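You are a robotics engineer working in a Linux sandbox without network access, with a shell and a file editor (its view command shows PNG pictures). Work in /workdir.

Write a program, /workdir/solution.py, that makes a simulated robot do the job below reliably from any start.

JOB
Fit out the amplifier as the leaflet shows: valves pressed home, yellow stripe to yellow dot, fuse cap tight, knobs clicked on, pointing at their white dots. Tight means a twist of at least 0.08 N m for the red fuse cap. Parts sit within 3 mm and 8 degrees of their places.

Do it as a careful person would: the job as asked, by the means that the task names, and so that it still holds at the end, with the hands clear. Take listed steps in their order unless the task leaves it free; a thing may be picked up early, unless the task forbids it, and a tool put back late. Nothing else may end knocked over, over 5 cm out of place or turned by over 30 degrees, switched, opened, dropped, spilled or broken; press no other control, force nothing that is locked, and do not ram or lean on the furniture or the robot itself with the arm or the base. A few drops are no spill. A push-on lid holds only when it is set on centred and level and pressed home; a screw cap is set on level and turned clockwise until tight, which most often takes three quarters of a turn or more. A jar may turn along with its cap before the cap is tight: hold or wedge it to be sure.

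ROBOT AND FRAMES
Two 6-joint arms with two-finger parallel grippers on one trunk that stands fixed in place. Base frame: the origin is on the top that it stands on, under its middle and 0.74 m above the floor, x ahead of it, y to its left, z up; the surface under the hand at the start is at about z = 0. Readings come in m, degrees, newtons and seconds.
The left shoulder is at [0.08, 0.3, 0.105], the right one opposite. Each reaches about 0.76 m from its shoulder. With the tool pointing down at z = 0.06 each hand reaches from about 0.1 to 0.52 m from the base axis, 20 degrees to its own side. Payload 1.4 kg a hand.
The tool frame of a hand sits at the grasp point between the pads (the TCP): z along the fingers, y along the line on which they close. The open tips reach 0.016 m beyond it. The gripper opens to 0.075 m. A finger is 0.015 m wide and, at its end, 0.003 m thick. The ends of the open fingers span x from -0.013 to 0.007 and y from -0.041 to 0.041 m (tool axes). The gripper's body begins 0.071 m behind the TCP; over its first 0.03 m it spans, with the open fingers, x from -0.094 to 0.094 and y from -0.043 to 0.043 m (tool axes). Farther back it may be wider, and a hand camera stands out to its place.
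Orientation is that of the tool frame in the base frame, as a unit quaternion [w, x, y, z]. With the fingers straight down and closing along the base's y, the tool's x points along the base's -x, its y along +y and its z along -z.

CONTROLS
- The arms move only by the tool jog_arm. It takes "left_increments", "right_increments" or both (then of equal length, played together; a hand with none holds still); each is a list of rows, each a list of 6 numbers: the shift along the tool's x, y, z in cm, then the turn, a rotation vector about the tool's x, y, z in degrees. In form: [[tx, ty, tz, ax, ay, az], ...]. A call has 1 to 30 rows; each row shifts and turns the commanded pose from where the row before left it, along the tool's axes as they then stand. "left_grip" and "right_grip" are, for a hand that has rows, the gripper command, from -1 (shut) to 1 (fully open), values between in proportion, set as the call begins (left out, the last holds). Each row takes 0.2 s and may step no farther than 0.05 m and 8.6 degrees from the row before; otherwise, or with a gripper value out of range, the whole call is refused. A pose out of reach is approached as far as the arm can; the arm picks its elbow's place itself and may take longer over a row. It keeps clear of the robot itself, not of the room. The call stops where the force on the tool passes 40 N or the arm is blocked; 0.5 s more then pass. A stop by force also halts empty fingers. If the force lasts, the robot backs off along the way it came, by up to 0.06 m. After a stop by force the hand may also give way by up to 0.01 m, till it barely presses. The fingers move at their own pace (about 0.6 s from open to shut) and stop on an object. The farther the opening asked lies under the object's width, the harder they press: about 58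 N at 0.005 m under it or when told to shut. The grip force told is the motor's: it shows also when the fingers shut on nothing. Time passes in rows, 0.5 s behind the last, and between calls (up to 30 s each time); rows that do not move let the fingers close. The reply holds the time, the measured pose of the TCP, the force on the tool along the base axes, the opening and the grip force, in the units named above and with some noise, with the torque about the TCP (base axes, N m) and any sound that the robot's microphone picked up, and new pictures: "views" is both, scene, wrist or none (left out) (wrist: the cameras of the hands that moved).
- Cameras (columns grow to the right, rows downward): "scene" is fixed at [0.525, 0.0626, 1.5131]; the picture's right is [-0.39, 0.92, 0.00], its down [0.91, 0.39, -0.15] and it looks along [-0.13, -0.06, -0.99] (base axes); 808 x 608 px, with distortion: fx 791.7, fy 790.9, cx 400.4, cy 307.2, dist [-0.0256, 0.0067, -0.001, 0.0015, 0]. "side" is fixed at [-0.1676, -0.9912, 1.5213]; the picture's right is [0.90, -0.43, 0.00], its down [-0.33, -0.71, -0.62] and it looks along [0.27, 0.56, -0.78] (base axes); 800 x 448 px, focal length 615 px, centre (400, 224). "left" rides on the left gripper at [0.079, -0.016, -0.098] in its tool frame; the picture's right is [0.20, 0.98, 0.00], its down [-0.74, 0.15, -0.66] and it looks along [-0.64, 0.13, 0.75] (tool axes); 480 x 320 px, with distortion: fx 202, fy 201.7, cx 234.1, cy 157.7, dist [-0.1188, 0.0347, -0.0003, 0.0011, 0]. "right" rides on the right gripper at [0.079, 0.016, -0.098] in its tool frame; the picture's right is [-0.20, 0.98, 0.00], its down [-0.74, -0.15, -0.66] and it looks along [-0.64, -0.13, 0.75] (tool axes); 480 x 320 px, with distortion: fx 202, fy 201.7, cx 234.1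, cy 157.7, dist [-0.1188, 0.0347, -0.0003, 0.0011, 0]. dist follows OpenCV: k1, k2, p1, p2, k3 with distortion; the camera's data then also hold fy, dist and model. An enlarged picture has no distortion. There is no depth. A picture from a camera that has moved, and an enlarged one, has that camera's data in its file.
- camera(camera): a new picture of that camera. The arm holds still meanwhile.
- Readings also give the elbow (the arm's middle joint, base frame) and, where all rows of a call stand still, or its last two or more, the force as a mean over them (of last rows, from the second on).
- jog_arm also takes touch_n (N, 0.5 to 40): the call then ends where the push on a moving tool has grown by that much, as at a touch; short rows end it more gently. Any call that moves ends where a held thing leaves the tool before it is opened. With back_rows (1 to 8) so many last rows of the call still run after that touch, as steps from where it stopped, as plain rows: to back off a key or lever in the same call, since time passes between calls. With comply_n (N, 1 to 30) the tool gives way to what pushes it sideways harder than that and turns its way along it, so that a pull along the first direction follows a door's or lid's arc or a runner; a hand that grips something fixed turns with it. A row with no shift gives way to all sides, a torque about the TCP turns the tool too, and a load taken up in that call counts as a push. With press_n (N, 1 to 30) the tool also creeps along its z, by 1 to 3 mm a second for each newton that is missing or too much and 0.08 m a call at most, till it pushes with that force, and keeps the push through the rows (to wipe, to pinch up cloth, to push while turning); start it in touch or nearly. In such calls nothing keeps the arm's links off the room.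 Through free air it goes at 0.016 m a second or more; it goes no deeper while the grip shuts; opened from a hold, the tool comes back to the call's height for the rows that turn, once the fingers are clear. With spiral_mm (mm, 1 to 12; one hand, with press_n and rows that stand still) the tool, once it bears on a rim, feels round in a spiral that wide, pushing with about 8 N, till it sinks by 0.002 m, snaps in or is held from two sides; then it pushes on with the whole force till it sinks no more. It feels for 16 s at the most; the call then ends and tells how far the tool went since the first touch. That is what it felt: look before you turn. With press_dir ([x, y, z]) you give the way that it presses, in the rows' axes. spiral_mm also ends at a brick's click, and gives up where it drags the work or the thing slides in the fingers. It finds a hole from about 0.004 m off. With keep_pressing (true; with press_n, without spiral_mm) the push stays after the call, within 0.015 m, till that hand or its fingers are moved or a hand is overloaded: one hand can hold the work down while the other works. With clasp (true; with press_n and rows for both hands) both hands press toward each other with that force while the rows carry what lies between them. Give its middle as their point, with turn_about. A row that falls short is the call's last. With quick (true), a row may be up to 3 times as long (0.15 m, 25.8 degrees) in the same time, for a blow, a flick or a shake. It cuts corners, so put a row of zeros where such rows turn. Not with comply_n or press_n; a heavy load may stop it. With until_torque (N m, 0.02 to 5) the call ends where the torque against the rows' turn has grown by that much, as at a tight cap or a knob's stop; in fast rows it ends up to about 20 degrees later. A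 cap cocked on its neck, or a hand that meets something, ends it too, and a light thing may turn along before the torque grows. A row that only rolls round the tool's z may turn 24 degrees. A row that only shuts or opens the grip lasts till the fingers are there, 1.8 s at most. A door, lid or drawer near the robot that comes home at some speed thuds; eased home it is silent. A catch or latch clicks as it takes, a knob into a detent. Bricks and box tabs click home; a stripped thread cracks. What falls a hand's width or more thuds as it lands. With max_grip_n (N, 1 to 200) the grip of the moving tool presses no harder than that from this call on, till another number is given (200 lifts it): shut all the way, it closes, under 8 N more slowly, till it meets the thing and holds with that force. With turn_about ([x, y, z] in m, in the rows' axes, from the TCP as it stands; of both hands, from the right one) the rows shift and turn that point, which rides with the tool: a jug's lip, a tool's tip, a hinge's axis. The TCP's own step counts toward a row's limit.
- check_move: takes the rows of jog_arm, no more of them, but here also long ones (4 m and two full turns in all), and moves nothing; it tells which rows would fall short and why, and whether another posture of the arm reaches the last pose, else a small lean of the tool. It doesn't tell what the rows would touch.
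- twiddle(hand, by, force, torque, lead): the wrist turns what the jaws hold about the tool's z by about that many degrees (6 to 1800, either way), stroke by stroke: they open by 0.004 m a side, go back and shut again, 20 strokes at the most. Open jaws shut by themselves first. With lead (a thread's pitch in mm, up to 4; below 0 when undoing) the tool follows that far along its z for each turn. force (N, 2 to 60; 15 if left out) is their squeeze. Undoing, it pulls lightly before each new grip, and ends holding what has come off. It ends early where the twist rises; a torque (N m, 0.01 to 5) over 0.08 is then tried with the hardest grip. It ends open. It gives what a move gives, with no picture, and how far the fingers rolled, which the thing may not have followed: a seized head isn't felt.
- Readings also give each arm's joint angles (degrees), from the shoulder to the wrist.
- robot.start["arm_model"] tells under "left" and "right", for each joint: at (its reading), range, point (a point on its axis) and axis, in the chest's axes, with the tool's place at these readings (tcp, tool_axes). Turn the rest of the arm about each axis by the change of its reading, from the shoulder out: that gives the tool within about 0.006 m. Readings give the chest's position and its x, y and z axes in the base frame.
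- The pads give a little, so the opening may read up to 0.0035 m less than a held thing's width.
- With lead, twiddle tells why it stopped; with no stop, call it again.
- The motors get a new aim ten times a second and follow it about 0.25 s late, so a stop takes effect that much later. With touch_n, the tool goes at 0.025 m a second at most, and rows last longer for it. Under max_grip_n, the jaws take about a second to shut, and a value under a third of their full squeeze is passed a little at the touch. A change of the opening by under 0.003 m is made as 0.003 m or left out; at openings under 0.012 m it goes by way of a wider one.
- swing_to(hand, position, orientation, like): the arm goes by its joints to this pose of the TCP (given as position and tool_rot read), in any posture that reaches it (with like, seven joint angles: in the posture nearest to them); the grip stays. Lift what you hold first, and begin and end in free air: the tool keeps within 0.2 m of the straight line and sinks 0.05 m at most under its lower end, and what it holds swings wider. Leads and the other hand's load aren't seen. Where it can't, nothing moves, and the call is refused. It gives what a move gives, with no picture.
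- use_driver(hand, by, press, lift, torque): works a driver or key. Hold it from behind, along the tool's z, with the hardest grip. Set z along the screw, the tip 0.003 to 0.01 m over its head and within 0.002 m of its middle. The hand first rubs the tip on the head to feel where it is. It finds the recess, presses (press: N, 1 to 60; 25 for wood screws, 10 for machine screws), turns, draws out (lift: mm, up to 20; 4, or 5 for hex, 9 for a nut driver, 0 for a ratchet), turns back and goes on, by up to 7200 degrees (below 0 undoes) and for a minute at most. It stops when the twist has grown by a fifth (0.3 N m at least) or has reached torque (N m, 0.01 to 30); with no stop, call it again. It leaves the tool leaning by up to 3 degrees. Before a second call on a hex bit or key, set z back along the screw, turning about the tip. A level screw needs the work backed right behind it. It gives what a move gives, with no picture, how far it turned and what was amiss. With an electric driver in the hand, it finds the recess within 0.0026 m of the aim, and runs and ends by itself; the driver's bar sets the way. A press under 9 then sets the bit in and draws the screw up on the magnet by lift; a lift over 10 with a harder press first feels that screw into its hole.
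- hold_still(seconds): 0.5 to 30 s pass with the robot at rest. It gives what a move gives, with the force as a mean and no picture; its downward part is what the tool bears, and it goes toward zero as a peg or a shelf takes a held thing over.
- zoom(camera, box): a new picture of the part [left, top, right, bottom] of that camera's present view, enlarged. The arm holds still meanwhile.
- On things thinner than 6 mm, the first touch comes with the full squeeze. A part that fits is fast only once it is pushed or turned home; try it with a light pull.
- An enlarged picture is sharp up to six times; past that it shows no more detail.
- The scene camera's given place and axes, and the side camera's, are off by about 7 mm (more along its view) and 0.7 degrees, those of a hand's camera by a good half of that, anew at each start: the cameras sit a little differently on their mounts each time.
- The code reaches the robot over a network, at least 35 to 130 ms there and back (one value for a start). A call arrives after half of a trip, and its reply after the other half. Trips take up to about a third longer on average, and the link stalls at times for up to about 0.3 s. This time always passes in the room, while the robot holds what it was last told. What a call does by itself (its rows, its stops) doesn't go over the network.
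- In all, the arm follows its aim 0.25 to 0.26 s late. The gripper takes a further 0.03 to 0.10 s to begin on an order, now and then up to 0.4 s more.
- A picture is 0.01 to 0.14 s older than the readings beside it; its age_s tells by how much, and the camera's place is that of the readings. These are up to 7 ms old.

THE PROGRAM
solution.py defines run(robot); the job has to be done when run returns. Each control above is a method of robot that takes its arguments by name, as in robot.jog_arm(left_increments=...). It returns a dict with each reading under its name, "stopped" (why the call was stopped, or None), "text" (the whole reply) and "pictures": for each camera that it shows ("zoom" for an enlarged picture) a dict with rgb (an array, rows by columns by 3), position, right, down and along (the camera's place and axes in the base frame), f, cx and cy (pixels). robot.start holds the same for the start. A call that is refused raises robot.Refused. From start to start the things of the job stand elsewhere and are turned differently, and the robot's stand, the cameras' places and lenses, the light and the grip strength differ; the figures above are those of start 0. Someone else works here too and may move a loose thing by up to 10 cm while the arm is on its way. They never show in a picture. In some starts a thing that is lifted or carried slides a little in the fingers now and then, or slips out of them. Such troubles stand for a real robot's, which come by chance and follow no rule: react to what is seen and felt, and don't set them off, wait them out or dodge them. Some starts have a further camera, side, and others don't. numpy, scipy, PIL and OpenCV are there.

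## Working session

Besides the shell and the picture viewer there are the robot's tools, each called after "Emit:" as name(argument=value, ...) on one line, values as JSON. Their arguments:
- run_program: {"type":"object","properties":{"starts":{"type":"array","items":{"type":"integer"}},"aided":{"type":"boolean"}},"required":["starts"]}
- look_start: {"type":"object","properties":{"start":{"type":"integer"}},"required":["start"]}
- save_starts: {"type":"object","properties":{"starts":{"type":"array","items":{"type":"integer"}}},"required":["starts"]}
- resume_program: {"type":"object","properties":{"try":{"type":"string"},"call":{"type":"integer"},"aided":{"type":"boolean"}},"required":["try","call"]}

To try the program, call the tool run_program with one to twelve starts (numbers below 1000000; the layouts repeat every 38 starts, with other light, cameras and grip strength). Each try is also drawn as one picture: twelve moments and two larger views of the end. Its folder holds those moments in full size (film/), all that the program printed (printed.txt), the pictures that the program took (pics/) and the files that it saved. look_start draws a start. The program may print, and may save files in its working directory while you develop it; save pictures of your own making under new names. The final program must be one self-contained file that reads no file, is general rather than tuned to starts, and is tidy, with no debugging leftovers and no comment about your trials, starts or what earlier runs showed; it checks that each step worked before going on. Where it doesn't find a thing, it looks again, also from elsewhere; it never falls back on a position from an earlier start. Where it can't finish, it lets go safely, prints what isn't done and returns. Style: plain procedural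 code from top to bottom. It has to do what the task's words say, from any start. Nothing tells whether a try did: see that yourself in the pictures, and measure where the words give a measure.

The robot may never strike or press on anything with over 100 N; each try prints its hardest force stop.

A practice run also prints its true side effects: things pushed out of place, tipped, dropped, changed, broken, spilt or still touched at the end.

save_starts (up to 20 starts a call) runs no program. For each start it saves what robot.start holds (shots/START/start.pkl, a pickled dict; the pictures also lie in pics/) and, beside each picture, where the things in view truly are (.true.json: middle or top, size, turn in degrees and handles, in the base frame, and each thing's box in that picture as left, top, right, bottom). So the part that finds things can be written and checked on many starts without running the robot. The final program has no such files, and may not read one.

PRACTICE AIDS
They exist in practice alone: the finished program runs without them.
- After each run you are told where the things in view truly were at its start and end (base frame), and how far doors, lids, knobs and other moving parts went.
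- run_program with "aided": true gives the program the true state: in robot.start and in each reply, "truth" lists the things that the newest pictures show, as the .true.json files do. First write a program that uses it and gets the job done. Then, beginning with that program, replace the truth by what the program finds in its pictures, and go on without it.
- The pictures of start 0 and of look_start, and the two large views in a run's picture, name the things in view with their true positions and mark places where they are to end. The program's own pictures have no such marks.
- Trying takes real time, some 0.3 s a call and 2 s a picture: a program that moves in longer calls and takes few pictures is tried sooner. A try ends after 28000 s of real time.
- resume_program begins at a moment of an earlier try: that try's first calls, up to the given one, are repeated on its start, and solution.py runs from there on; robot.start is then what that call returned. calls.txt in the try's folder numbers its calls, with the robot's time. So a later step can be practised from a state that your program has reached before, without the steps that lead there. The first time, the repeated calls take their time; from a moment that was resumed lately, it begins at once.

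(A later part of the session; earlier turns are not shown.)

View /workdir/view/a.png

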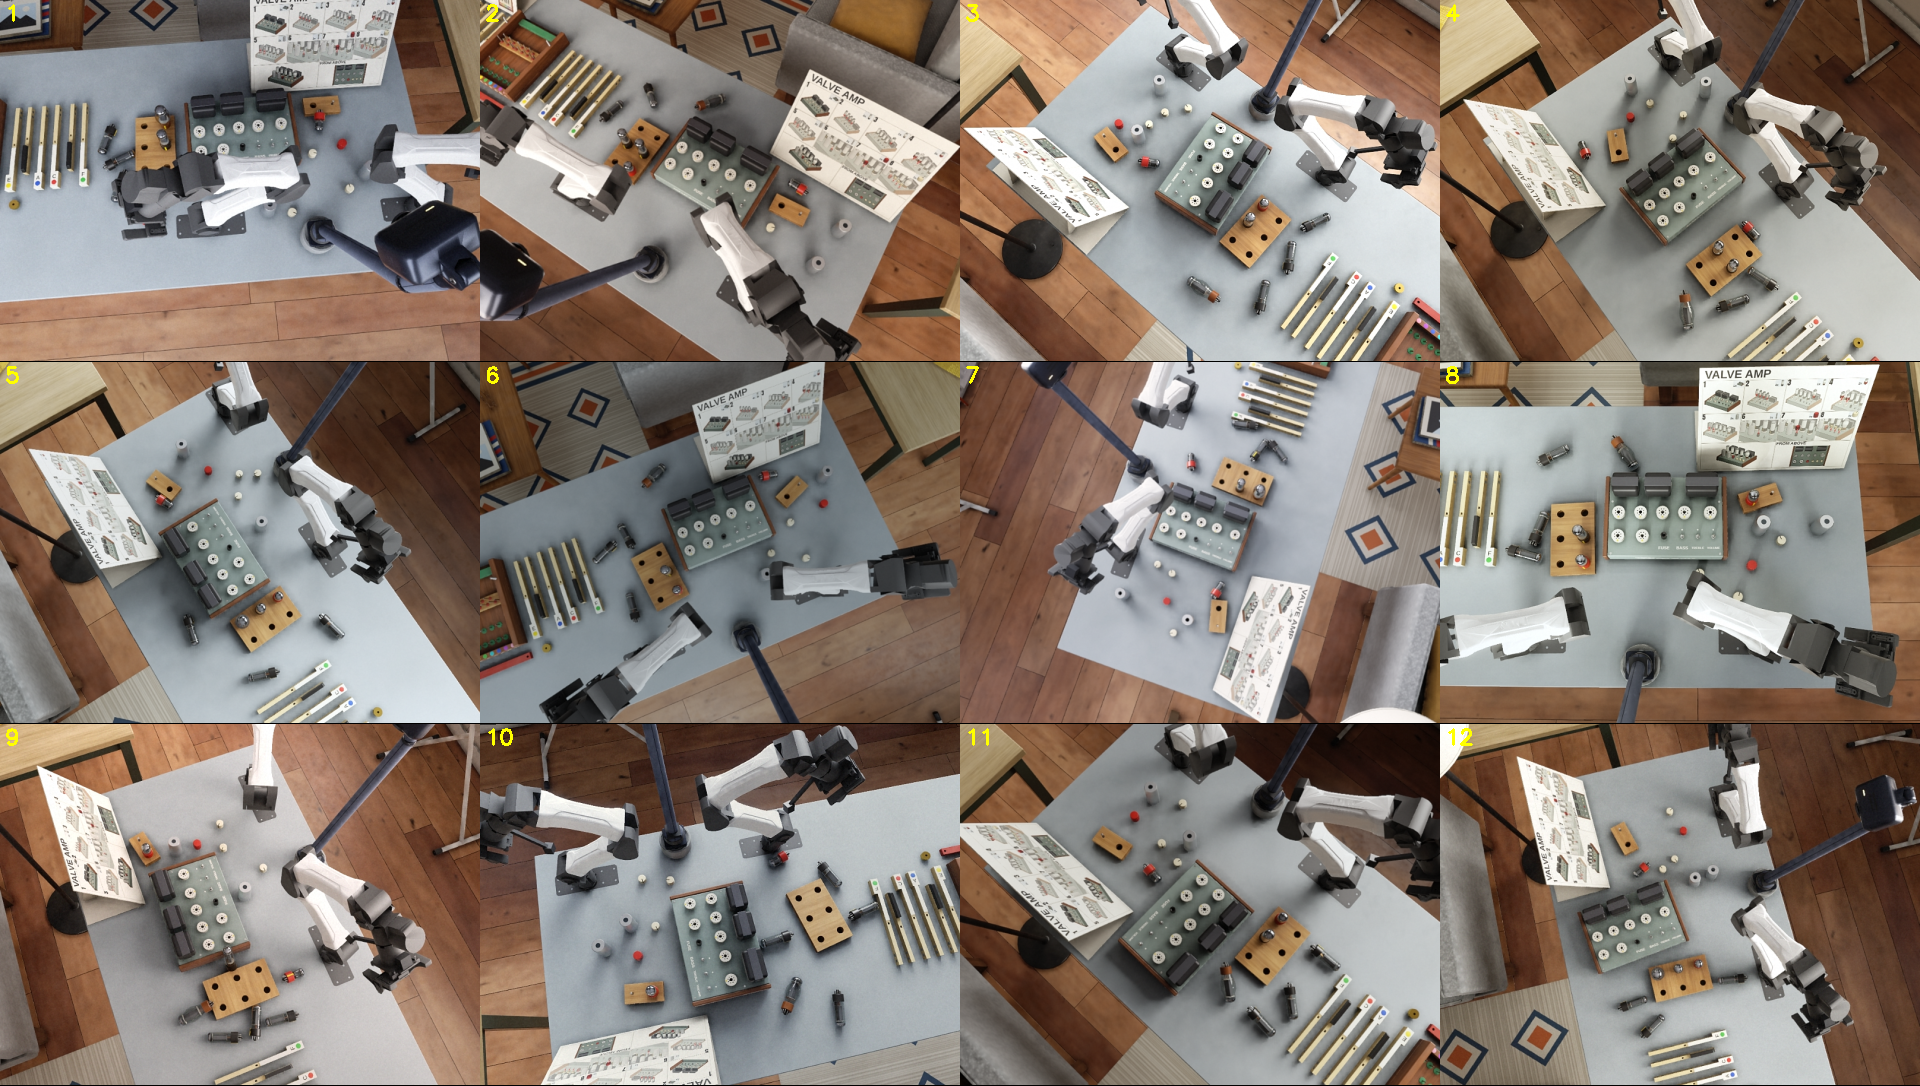

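```bash
cd /workdir && cat tools/ba1.py; echo ------; cat tools/cal2.py; ls old tools; python3 - <<'EOF'
import pickle,numpy as np
D=pickle.load(open('data/survey3.pkl','rb'))
r=D['reply'];print(r['text'][:1500])
print({k:v for k,v in r['pictures']['left'].items() if k!='rgb'})
print({k:v for k,v in D['scene'][1]['pictures']['zoom'].items() if k!='rgb'})
print({k:v for k,v in r['pictures']['scene'].items() if k!='rgb'})
print(r['left_position'],r['left_tool_rot'],r['left_joint angles'])
EOF
```

```text
import sys;sys.path.insert(0,'src')
from kin0 import *
from scipy.optimize import least_squares
from scipy import ndimage as ndi
np.set_printoptions(precision=2,suppress=True,linewidth=150)
SOCK=np.array([[-.124,.006],[-.066,.006],[-.008,.006],[.05,.006],[.118,.006],[-.124,-.058],[-.06,-.058]])
Z=.054
FE=[[x,y,Z] for x,y in SOCK]+[[x,y-.0138,Z] for x,y in SOCK]+[[x,-.039,.04] for x in(.044,.085,.126)]
FE=np.array(FE)
C=np.array([.406,.035,0]);RC=rot(2,rad(-90))
def setp(pic,p,R): return dict(pic,position=p,right=R[:,0],down=R[:,1],along=R[:,2])
def getp(pic): return np.array(pic['position']),Rotation.from_matrix(np.stack([pic['right'],pic['down'],pic['along']],1)).as_matrix()
S=6000;g=(np.arange(-170,171))/S
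U,V=np.meshgrid(g,-g)
def templ():
    t=np.ones_like(U)
    for k in range(8):
        a=rad(22.5+45*k);t[np.hypot(U-.0087*np.cos(a),V-.0087*np.sin(a))<.0014]=0
    t[np.hypot(U,V)<.0045]=.5
    return cv2.GaussianBlur(t.astype(np.float32),(0,0),2)[100:241,100:241]
T=templ();M=((np.hypot(U,V)<.0115)&(np.hypot(U,V)>.0068))[100:241,100:241].astype(np.float32)
def patch(pic,X,img):
    P=(np.stack([U,V,0*U],-1)+X)@RC.T+C;m=proj(pic,P).astype(np.float32)
    return cv2.remap(img,m[...,0],m[...,1],cv2.INTER_CUBIC)
def measure(pic,w):
    rgb=pic['rgb'].astype(np.float32);gray=rgb.mean(2);obs=[]
    for i,X in enumerate(FE):
        u=proj(pic,RC@X+C)
        if not(8<u[0]<gray.shape[1]-8 and 8<u[1]<gray.shape[0]-8):continue
        if i<7:
            sc=np.nan_to_num(cv2.matchTemplate(patch(pic,X,gray),T,cv2.TM_CCOEFF_NORMED,mask=M),posinf=0,neginf=0)
        else:
            im=(rgb[...,0]+rgb[...,1]-2*rgb[...,2]) if i<14 else gray
            t=cv2.GaussianBlur((np.hypot(U,V)<.002).astype(np.float32),(0,0),3)[150:191,150:191]
            sc=cv2.matchTemplate(patch(pic,X,im),t,cv2.TM_CCOEFF_NORMED)
        c=sc.shape[0]//2;k=int(w*S);sc=sc[c-k:c+k+1,c-k:c+k+1];j=np.unravel_index(sc.argmax(),sc.shape)
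        if sc.max()>(.6 if i<7 else .8) and min(j)>0 and max(j)<2*k:
            obs.append((i,proj(pic,RC@(X+np.array([j[1]-k,k-j[0],0])/S)+C)))
    return obs
def pnp(pic,obs):
    p,R=getp(pic);X=FE[[o[0] for o in obs]]@RC.T+C;u=np.array([o[1] for o in obs])
    f=lambda x:setp(pic,p+x[:3],Rotation.from_rotvec(x[3:]).as_matrix()@R)
    r=least_squares(lambda x:np.r_[(proj(f(x),X)-u).ravel(),x*3],np.zeros(6),loss='soft_l1',f_scale=.5)
    return f(r.x),np.median(abs(r.fun))
def coarse(pic):
    rgb=pic['rgb'].astype(np.float32);w=rgb.min(2)
    gx=np.arange(-.22,.22,.001);X=np.stack(np.meshgrid(gx,gx,Z,indexing='xy'),-1)[:,:,0]
    m=proj(pic,X@RC.T+C).astype(np.float32);im=cv2.remap(w,m[...,0],m[...,1],cv2.INTER_LINEAR,borderMode=cv2.BORDER_REPLICATE)
    k=np.hypot(*np.mgrid[-26:27,-26:27]);k=(k<15)/(k<15).sum()-((k>19)&(k<26))/((k>19)&(k<26)).sum()
    sc=cv2.filter2D(im,-1,k.astype(np.float32));best=None
    for a in np.arange(-8,8.1,1):
      for s in(.94,1,1.06):
        o=(s*SOCK@rot(2,rad(a))[:2,:2].T*1000+220).round().astype(int)
        tot=sum(np.clip(sc[y-50:y+51,x-50:x+51],0,None) for x,y in o);j=np.unravel_index(tot.argmax(),tot.shape)
        if best is None or tot.max()>best[0]:best=(tot.max(),o+[j[1]-50,j[0]-50])
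    obs=[]
    for i,(x,y) in enumerate(best[1]):
        q=sc[y-6:y+7,x-6:x+7];j=np.unravel_index(q.argmax(),q.shape)
        if q.max()>25:obs.append((i,m[y-6+j[0],x-6+j[1]]))
    return obs
if __name__=='__main__':
  views=[]
  for st in(0,38):
    for h,cmd,r,pic in pickle.load(open(f'runs/005_start{st}/log.pkl','rb'))[2:]:
        o=coarse(pic)
        if len(o)<4:continue
        p2,e=pnp(pic,o)
        for w in(.005,.003,.002):
            o=measure(p2,w)
            if len(o)>=8:p2,e=pnp(p2,o)
        if len(o)>=11 and e<.6:views.append((st,h,r,pic,p2,o))
  print(len(views))
  from scipy.sparse import lil_matrix
  n=len(views);F0=FE.copy()
  def res(x):
    F=F0+x[:FE.size].reshape(-1,3);out=[(F-F0).ravel()*300]
    for k,v in enumerate(views):
        p,R=getp(v[4]);y=x[FE.size+6*k:][:6]
        out.append((proj(setp(v[4],p+y[:3],Rotation.from_rotvec(y[3:]).as_matrix()@R),F[[o[0] for o in v[5]]]@RC.T+C)-np.array([o[1] for o in v[5]])).ravel())
    return np.concatenate(out)
  x=np.zeros(FE.size+6*n);J=lil_matrix((len(res(x)),len(x)));J[:,:FE.size]=1;a=FE.size
  for k,v in enumerate(views):J[a:a+2*len(v[5]),FE.size+6*k:FE.size+6*k+6]=1;a+=2*len(v[5])
  r=least_squares(res,x,jac_sparsity=J,loss='soft_l1',f_scale=.5,x_scale='jac',max_nfev=40)
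  print((F0+r.x[:FE.size].reshape(-1,3))*1000,np.median(abs(r.fun)))
  out=[]
  for k,v in enumerate(views):
    p,R=getp(v[4]);y=r.x[FE.size+6*k:][:6];out.append((v[0],v[1],v[2],getp(v[3]),(p+y[:3],Rotation.from_rotvec(y[3:]).as_matrix()@R)))
  pickle.dump(out,open('view/ba1.pkl','wb'))
------
exec(open('tools/cal1.py').read().split('for st in')[0])
for st in(0,38):
  for h in SIGN:
    d=[x for x in D if x[0]==st and x[1]==h]
    P=np.array([pose(h,x[2])[0] for x in d]);R=np.array([pose(h,x[2])[1] for x in d]);q0=np.array([joints(h,x[2]) for x in d])
    # fuse readings
    q=[]
    for i in range(len(d)):
        def f(y):
            p,r=fk(h,y);return np.r_[(p-P[i])/1e-4,rv(r@R[i].T)/7e-4,(y-q0[i])/rad(.04)]
        q.append(least_squares(f,q0[i]).x)
    q=np.array(q);P,R=fk(h,q)
    Cp=np.array([x[4][0] for x in d]);CR=np.array([x[4][1] for x in d])
    cps=[R[i].T@(d[i][3][0]-P[i]) for i in range(len(d))]
    cp=np.mean(cps,0);cRs=Rotation.from_matrix([R[i].T@d[i][3][1] for i in range(len(d))]);cR=cRs.mean().as_matrix()
    print(st,h,'cam given',cp*1000,'std',np.std(cps,0)*1000,np.degrees((cRs.mean().inv()*cRs).as_rotvec()).std(0))
    g=grav(h,q);sg=np.sign(np.diff(q,axis=0,prepend=q[:1]));B=np.array([.06,.3*SIGN[h],.06])
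    for name in('base','tilt','trans','grav+base','grav+base+sgn','grav+base+sin','grav+base+gain'):
        def res(x):
            dq=x[:6]+0*q
            if 'grav' in name:dq=dq+g*x[13:19]
            if 'sgn' in name:dq=dq+sg*x[19:25]
            if 'gain' in name:dq=dq+q*x[19:25]
            if 'sin' in name:dq=dq+np.sin(q)*x[25:31]+np.cos(q)*x[31:37]
            p,r=fk(h,q+dq);p=p+r@(cp+x[6:9]);r=r@E(x[9:12])@cR;p=p+[0,0,x[12]]
            if name!='trans':p=(p-B)@E([*x[37:39],0]).T+B;r=E([*x[37:39],0])@r
            if name!='tilt':p=p+[*x[40:42],0]
            return np.r_[((p-Cp)*1000).ravel(),(np.degrees(rv(r@CR.transpose(0,2,1)))*3).ravel(),x*5]
        r=least_squares(res,np.zeros(43));n=len(d)*3;x=r.x
        print('  %-14s'%name,'%.2f mm %.2f deg'%(r.fun[:n].std(),r.fun[n:2*n].std()/3),*(('off',np.degrees(x[:6]),'cam',x[6:9]*1000,np.degrees(x[9:12]),'B',np.degrees(x[37:39]),x[[40,41,12]]*1000,'g',np.degrees(x[14:18])) if name in('base','grav+base') else ()), np.degrees(x[19:25]) if 'sgn' in name or 'gain' in name else '')
old:
e1.py
e2.py
e3.py
e4.py
g1.py

tools:
ba1.py
cal1.py
cal2.py
cal3.py
k0.py
lay.py
summ.py
v1.py
v2.py
v3.py
t: 5.2
left_position: [0.0348, 0.4536, 0.2613]
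left_tool_rot: [-0.272, 0.693, -0.583, -0.325]
left_force: [-0.9, -0.1, -1.5]
left_torque: [0.02, 0.03, -0.03]
left_grip_width: 0.075
left_grasp_force: 0.2
left_joint angles: [-97.9, -50.1, 0.0, 110.0, 70.0, 91.6, 1.2]
left_elbow: [0.085, 0.1189, 0.2741]
right_position: [0.0342, -0.4526, 0.262]
right_tool_rot: [0.274, 0.693, 0.582, -0.325]
right_force: [1.1, 0.8, 1.1]
right_torque: [0.0, 0.02, -0.03]
right_grip_width: 0.075
right_grasp_force: 0.0
right_joint angles: [-99.4, -50.3, 0.0, 109.9, 70.1, 90.3, 0.5]
right_elbow: [0.09, -0.1191, 0.274]
left joints allow a turn about the tool's z of: [110.0, -70.0]
right joints allow a turn about the tool's z of: [70.0, -100.0]
chest position: [-0.0, -0.0001, 0.1048]
chest axes: [[1.0, 0.0, 0.0], [0.0, 1.0, 0.0], [0.0, 0.0, 1.0]]
{'position': array([0.0727, 0.3333, 0.2628]), 'right': array([-0.9424, -0.2972, -0.1532]), 'down': array([-0.1428, -0.0563,  0.9882]), 'along': array([-0.3023,  0.9531,  0.0107]), 'f': 202.0, 'cx': 234.1, 'cy': 157.7, 'fy': 201.7, 'dist': array([-0.1188,  0.0347, -0.0003,  0.0011,  0.    ]), 'model': 'radial', 'age_s': 0.036}
{'position': array([0.6825, 0.2734, 1.4183]), 'right': array([-0.6377,  0.7703,  0.    ]), 'down': array([ 0.7375,  0.6106, -0.2885]), 'along': array([-0.2222, -0.1839, -0.9575]), 'f': 2172.1, 'cx': 1111.2, 'cy': 852.9, 'age_s': 0.092}
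{'position': array([0.6825, 0.2734, 1.4183]), 'right': array([-0.6377,  0.7703,  0.    ]), 'down': array([ 0.7375,  0.6106, -0.2885]), 'along': array([-0.2222, -0.1839, -0.9575]), 'f': 791.7, 'cx': 400.4, 'cy': 307.2, 'fy': 790.9, 'dist': array([-0.0256,  0.0067, -0.001 ,  0.0015,  0.    ]), 'model': 'radial', 'age_s': 0.096}
[0.0348, 0.4536, 0.2613] [-0.272, 0.693, -0.583, -0.325] [-97.9, -50.1, 0.0, 110.0, 70.0, 91.6, 1.2]
```

```bash
cd /workdir && cat > tools/crops.py <<'EOF'
import pickle,cv2,numpy as np,sys
def proj(p,X):
    d=np.asarray(X)-p['position'];z=d@p['along'];return np.stack([d@p['right']/z*p['f']+p['cx']-.5,d@p['down']/z*p['f']+p['cy']-.5],-1)
rows=[]
for i in map(int,sys.argv[1:]):
    D=pickle.load(open(f'data/survey{i}.pkl','rb'));row=[]
    T={(t['name'],tuple(t['centre'])):t for t in D['start']['truth']+D['reply']['truth']}
    for (n,c),t in sorted(T.items()):
        if not any(k in n for k in('valve','can','knob','fuse')) or 'block' in n:continue
        best=None
        for z in D['scene'][1:]:
            p=z['pictures']['zoom'];u=proj(p,c);m=min(u[0],u[1],808-u[0],608-u[1])
            if best is None or m>best[0]:best=(m,p,u)
        _,p,u=best;d=np.linalg.norm(np.array(c)-p['position']);w=int(.15*p['f']/d)
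        row.append(cv2.resize(cv2.getRectSubPix(p['rgb'],(w,w),tuple(map(float,u))),(140,140),interpolation=cv2.INTER_AREA))
    row+=[row[0]*0]*(14-len(row));rows.append(np.hstack(row))
cv2.imwrite('view/a.png',np.vstack(rows)[...,::-1])
EOF
python3 tools/crops.py 0 1 2 4 6 7 9 10
```

```text
(no output)
```

View /workdir/view/a.png

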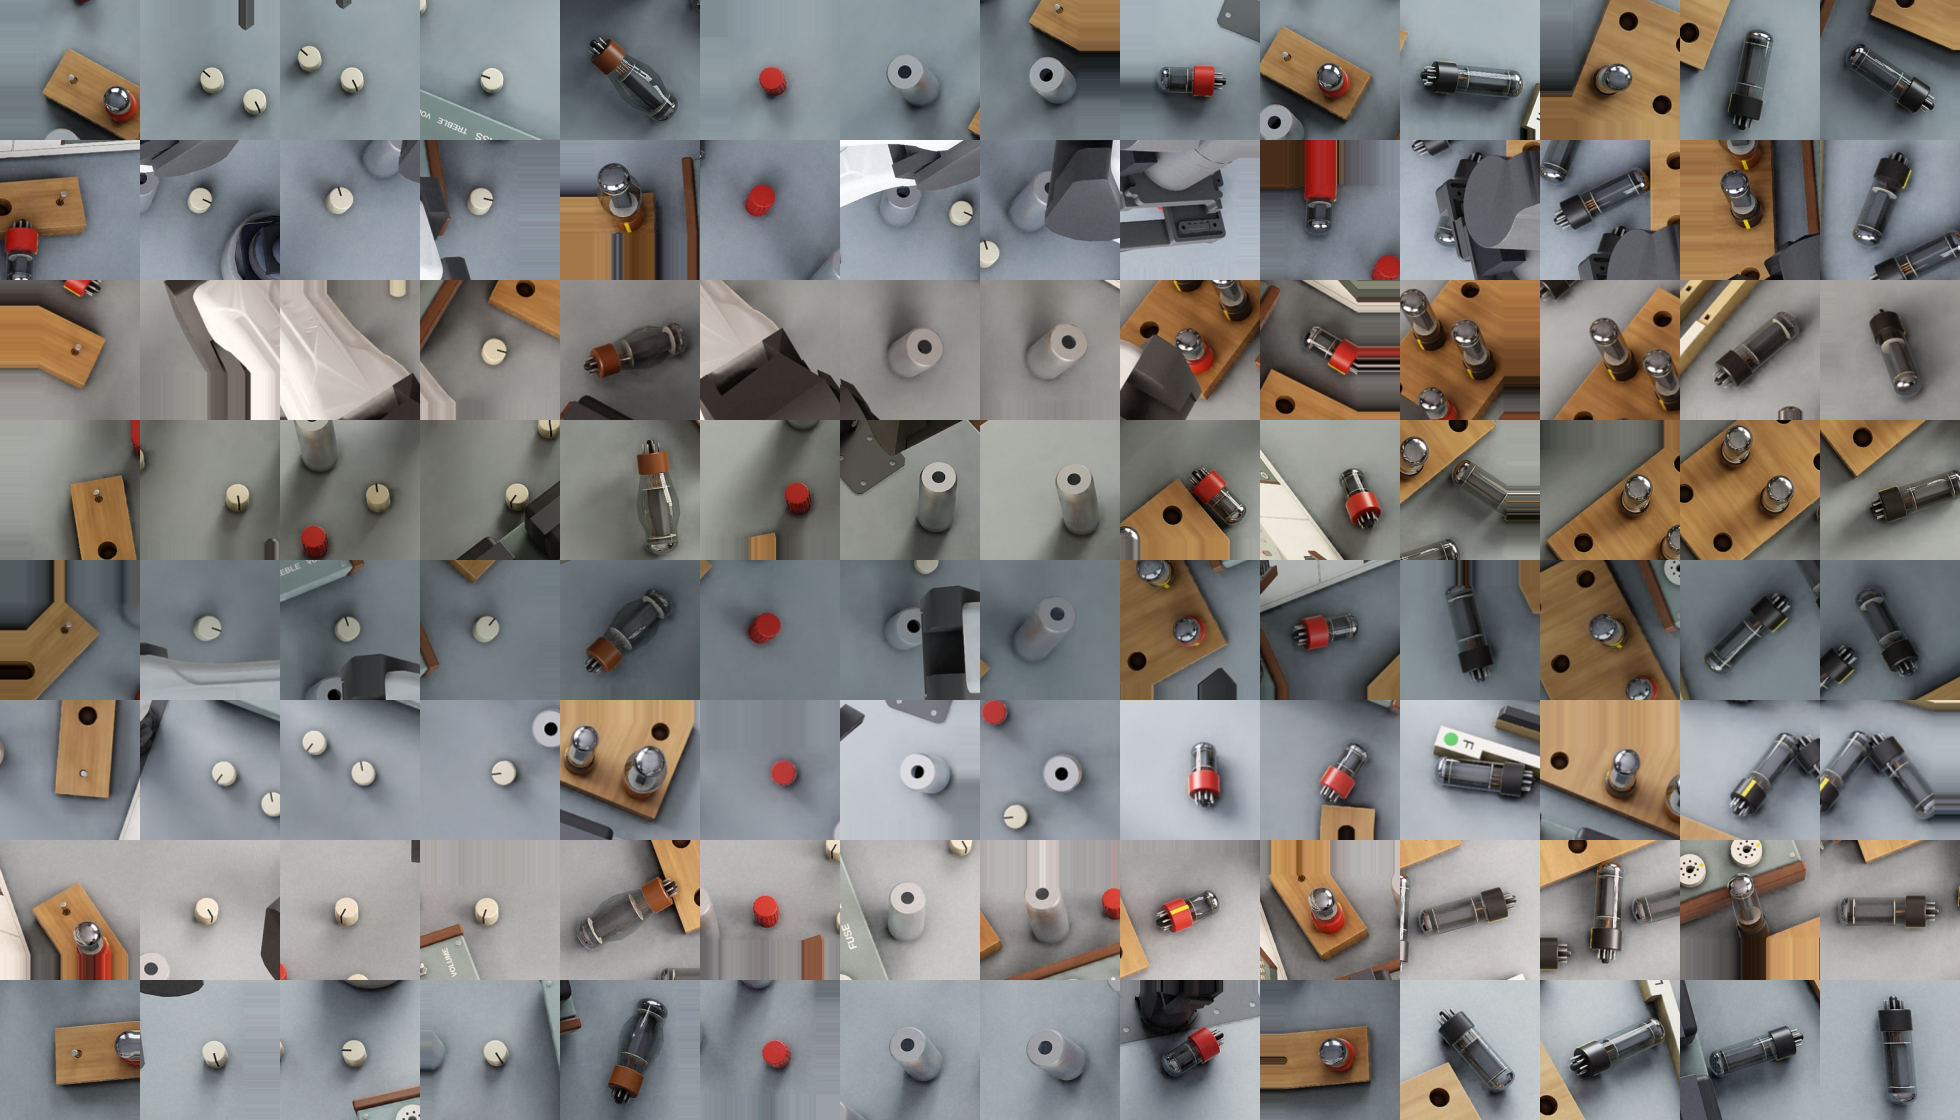

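```bash
cd /workdir && python3 - <<'EOF'
import pickle,cv2,numpy as np
L=pickle.load(open('runs/006_start0/log.pkl','rb'))
print(len(L),type(L[0]),[type(x) for x in L[0]])
def pics(o):
    if isinstance(o,dict):
        if 'rgb' in o: yield o
        else:
            for v in o.values(): yield from pics(v)
    elif isinstance(o,(list,tuple)):
        for v in o: yield from pics(v)
P=list(pics(L));print(len(P),[p['rgb'].shape for p in P][:30])
Q=list(pics(pickle.load(open('runs/007_start0/log.pkl','rb'))));print(len(Q))
ims=[cv2.resize(p['rgb'],(480,320)) for p in P[:8]]+[cv2.resize(p['rgb'],(480,320)) for p in Q[1::2][:8]]
ims+=[ims[0]*0]*(16-len(ims))
cv2.imwrite('view/a.png',np.vstack([np.hstack(ims[k:k+4]) for k in (0,4,8,12)])[...,::-1])
EOF
```

```text
4 <class 'tuple'> [<class 'dict'>, <class 'dict'>, <class 'dict'>, <class 'dict'>]
12 [(609, 808, 3), (448, 800, 3), (320, 480, 3), (609, 808, 3), (448, 800, 3), (320, 480, 3), (609, 808, 3), (448, 800, 3), (320, 480, 3), (609, 808, 3), (448, 800, 3), (320, 480, 3)]
34
```

View /workdir/view/a.png

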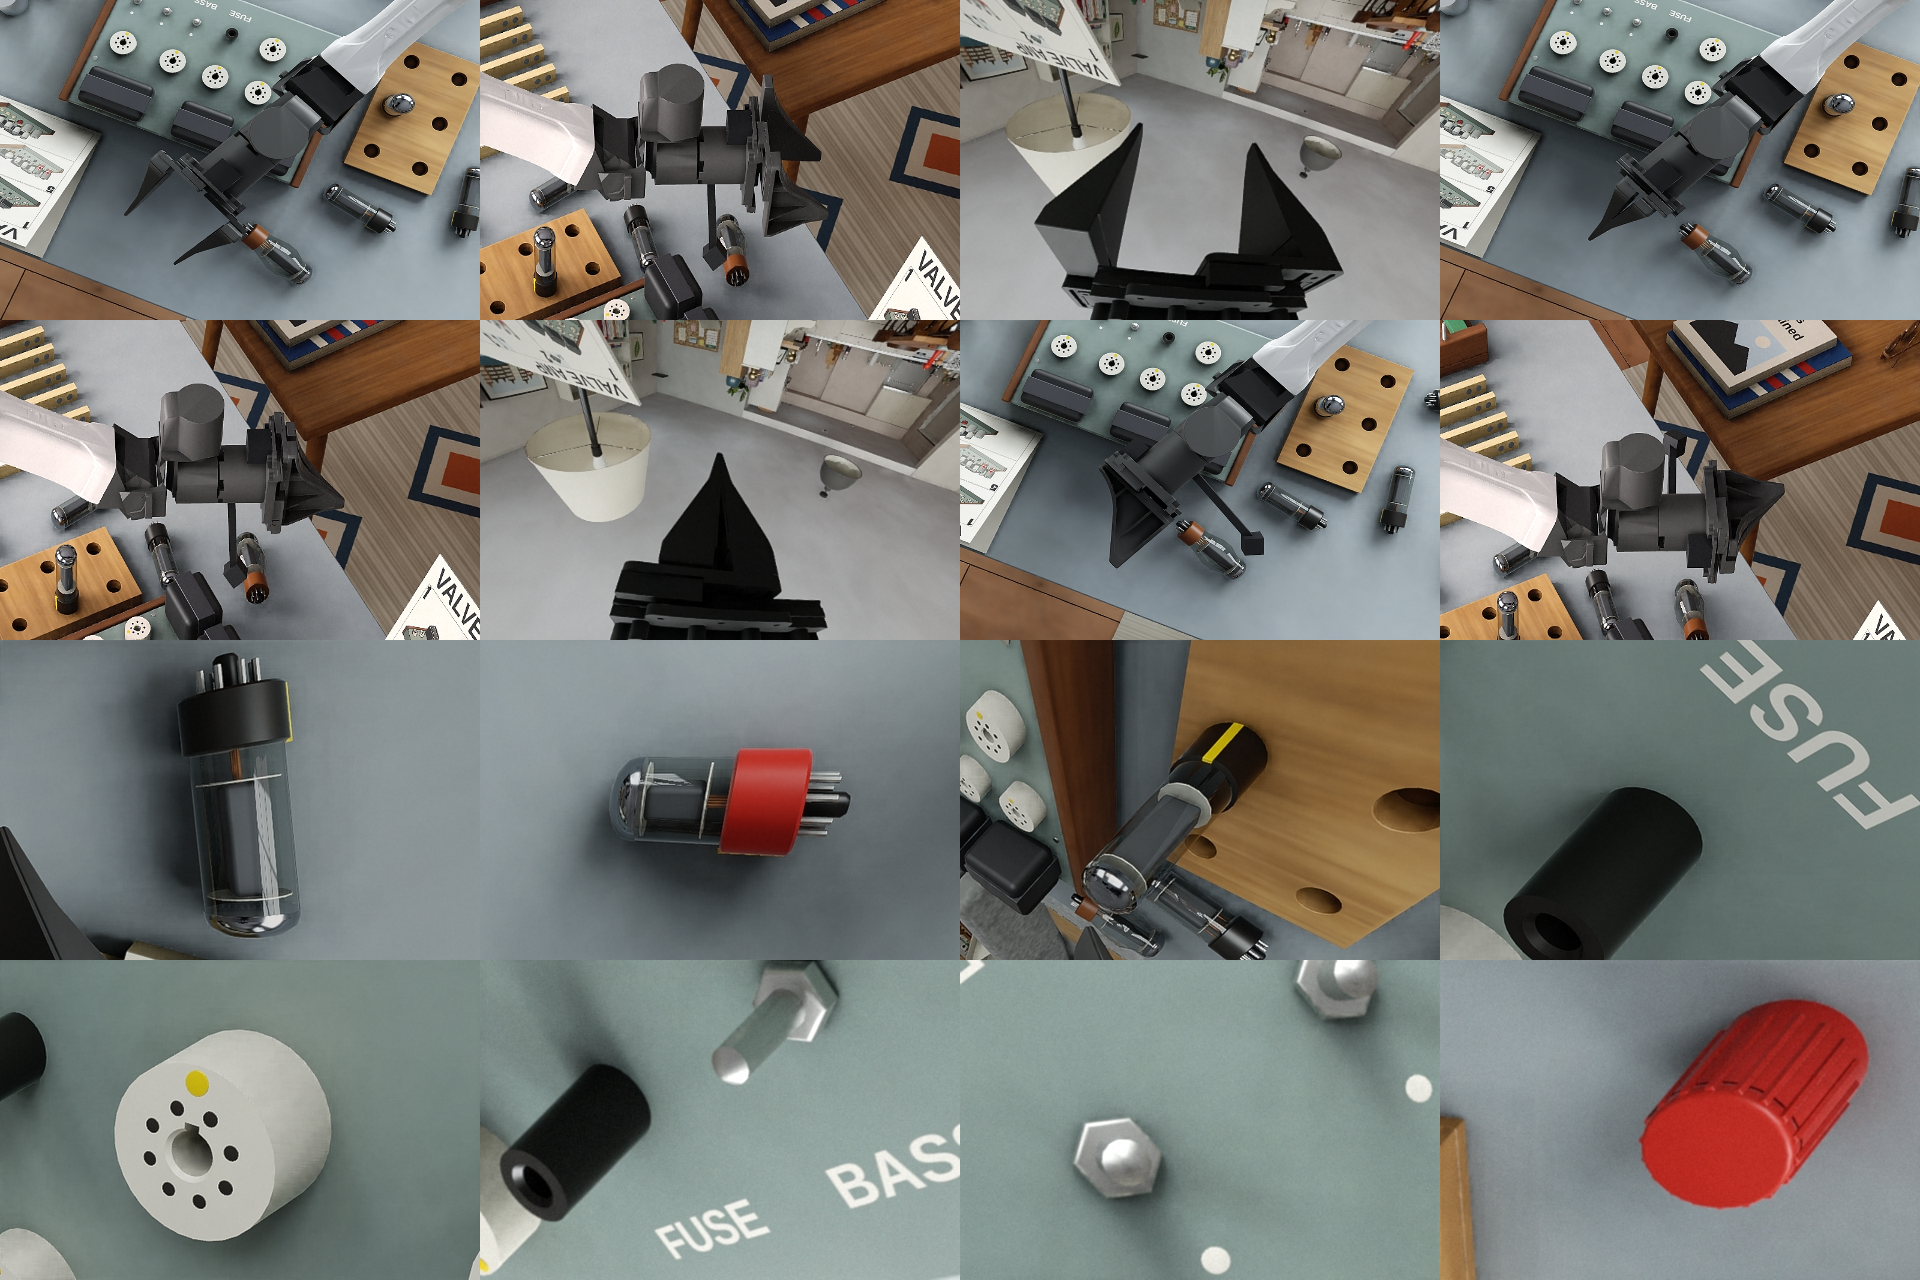

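```bash
cd /workdir && cat > tools/leaf.py <<'EOF'
import pickle,cv2,numpy as np,sys
from scipy.optimize import least_squares
def ray(p,u):
    K=np.array([[p['f'],0,p['cx']-.5],[0,p.get('fy',p['f']),p['cy']-.5],[0,0,1]]);x=cv2.undistortPoints(np.float64(u).reshape(-1,1,2),K,np.array(p.get('dist',np.zeros(5))))[:,0]
    return x[:,:1]*p['right']+x[:,1:]*p['down']+p['along']
def proj(p,X):
    R=np.stack([p['right'],p['down'],p['along']]);K=np.array([[p['f'],0,p['cx']-.5],[0,p.get('fy',p['f']),p['cy']-.5],[0,0,1]])
    return cv2.projectPoints((np.asarray(X)-p['position'])@R.T,np.zeros(3),np.zeros(3),K,np.array(p.get('dist',np.zeros(5))))[0][:,0]
if __name__=='__main__':
  ims=[]
  for i in (0,1,2,3,6,8,9,11):
    D=pickle.load(open(f'data/survey{i}.pkl','rb'))
    p=D['reply']['pictures'].get('side') or D['start']['pictures']['side']
    ims.append(cv2.resize(p['rgb'],(640,358)))
  ims.append(ims[0]*0)
  cv2.imwrite('view/a.png',np.vstack([np.hstack(ims[k:k+3]) for k in (0,3,6)])[...,::-1])
EOF
python3 tools/leaf.py
```

```text
(no output)
```

View /workdir/view/a.png

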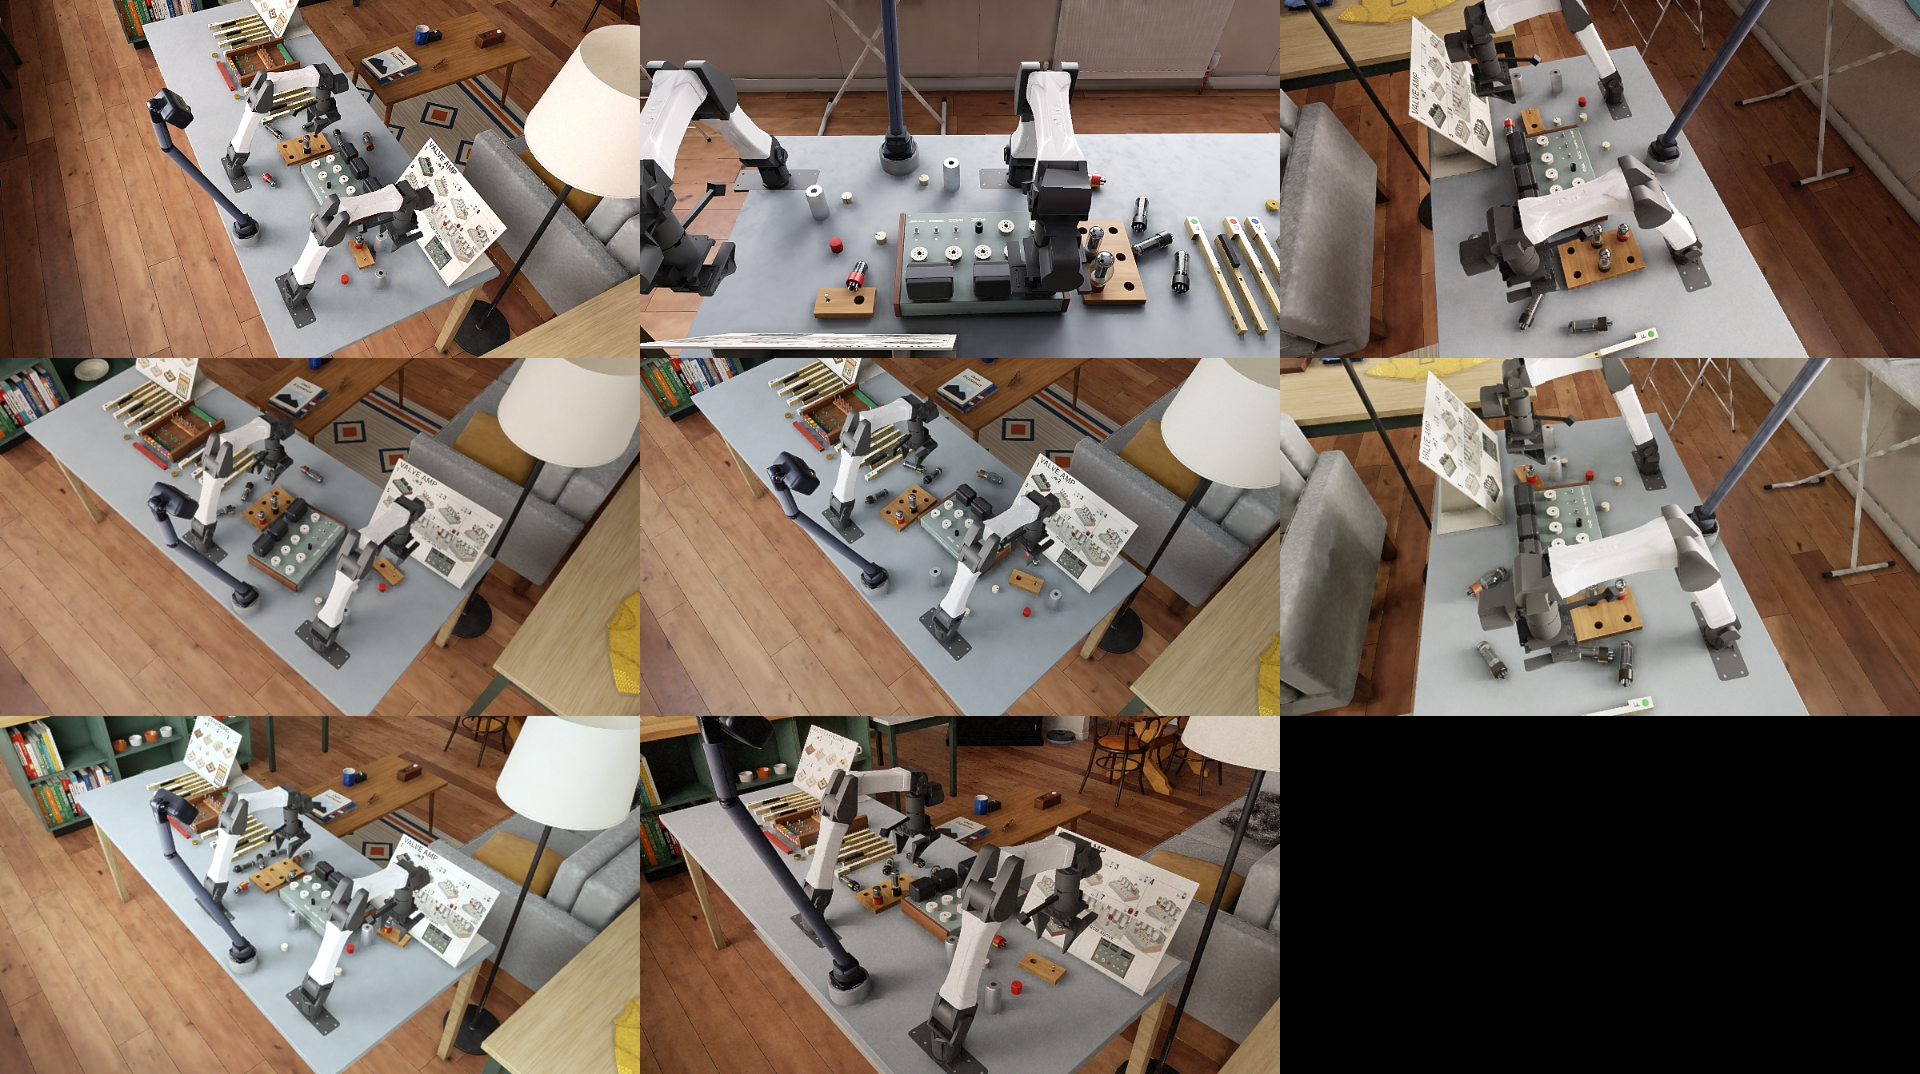

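```bash
cd /workdir && cat > tools/leaf2.py <<'EOF'
import sys;sys.path.insert(0,'tools')
from leaf import *
obs=[];ims=[]
for i in (2,6,9,12,4,3,0):
    D=pickle.load(open(f'data/survey{i}.pkl','rb'));p=D['reply']['pictures']['scene']
    nut=[t['centre'] for t in D['reply']['truth'] if 'thumb' in t['name']][0]
    off=np.array([nut[0]-.212,nut[1]-.72,0])
    w=cv2.GaussianBlur(p['rgb'],(0,0),1).min(2);u=proj(p,[np.array([.64,-.27,.133])+off])[0].astype(int)
    ref=np.percentile(w[max(0,u[1]-25):u[1]+25,max(0,u[0]-25):u[0]+25],75)
    m=cv2.morphologyEx((w>ref*.87).astype(np.uint8),cv2.MORPH_CLOSE,np.ones((9,9)))
    n,l=cv2.connectedComponents(m);k=np.bincount(l[max(0,u[1]-25):u[1]+25,max(0,u[0]-25):u[0]+25].ravel())[1:].argmax()+1
    h=cv2.convexHull(np.argwhere(l==k)[:,::-1].astype(np.int32));q=cv2.approxPolyN(h,4)[0]
    obs.append((p,off,q));im=p['rgb'].copy();cv2.polylines(im,[q.astype(np.int32)],True,(255,0,0),1);ims.append(im)
def corners(x,off): 
    X,Y,W,dx,H=x;return np.array([[X,Y-W/2,0],[X,Y+W/2,0],[X+dx,Y+W/2,H],[X+dx,Y-W/2,H]])+off
def res(x):
    return np.concatenate([np.linalg.norm(proj(p,corners(x,o))[:,None]-q,axis=2).min(1) for p,o,q in obs])
r=least_squares(res,[.58,-.27,.38,.1,.27],loss='cauchy',f_scale=5);print(r.x.round(3),r.fun.round())
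for (p,o,q),im in zip(obs,ims):cv2.polylines(im,[proj(p,corners(r.x,o)).astype(np.int32)],True,(0,255,0),1)
cv2.imwrite('view/a.png',cv2.resize(np.vstack([np.hstack(ims[:3]),np.hstack(ims[3:6])]),None,fx=.6,fy=.6,interpolation=cv2.INTER_AREA)[...,::-1])
EOF
python3 tools/leaf2.py
```

```text
[ 0.548 -0.272  0.421  0.15   0.256] [11.  7.  9. 19. 44. 32. 38. 34.  1.  2.  1.  2.  7. 12. 13.  7. 19. 15.
 19.  3.  2.  2.  1.  1.  5.  4.  5.  5.]
```

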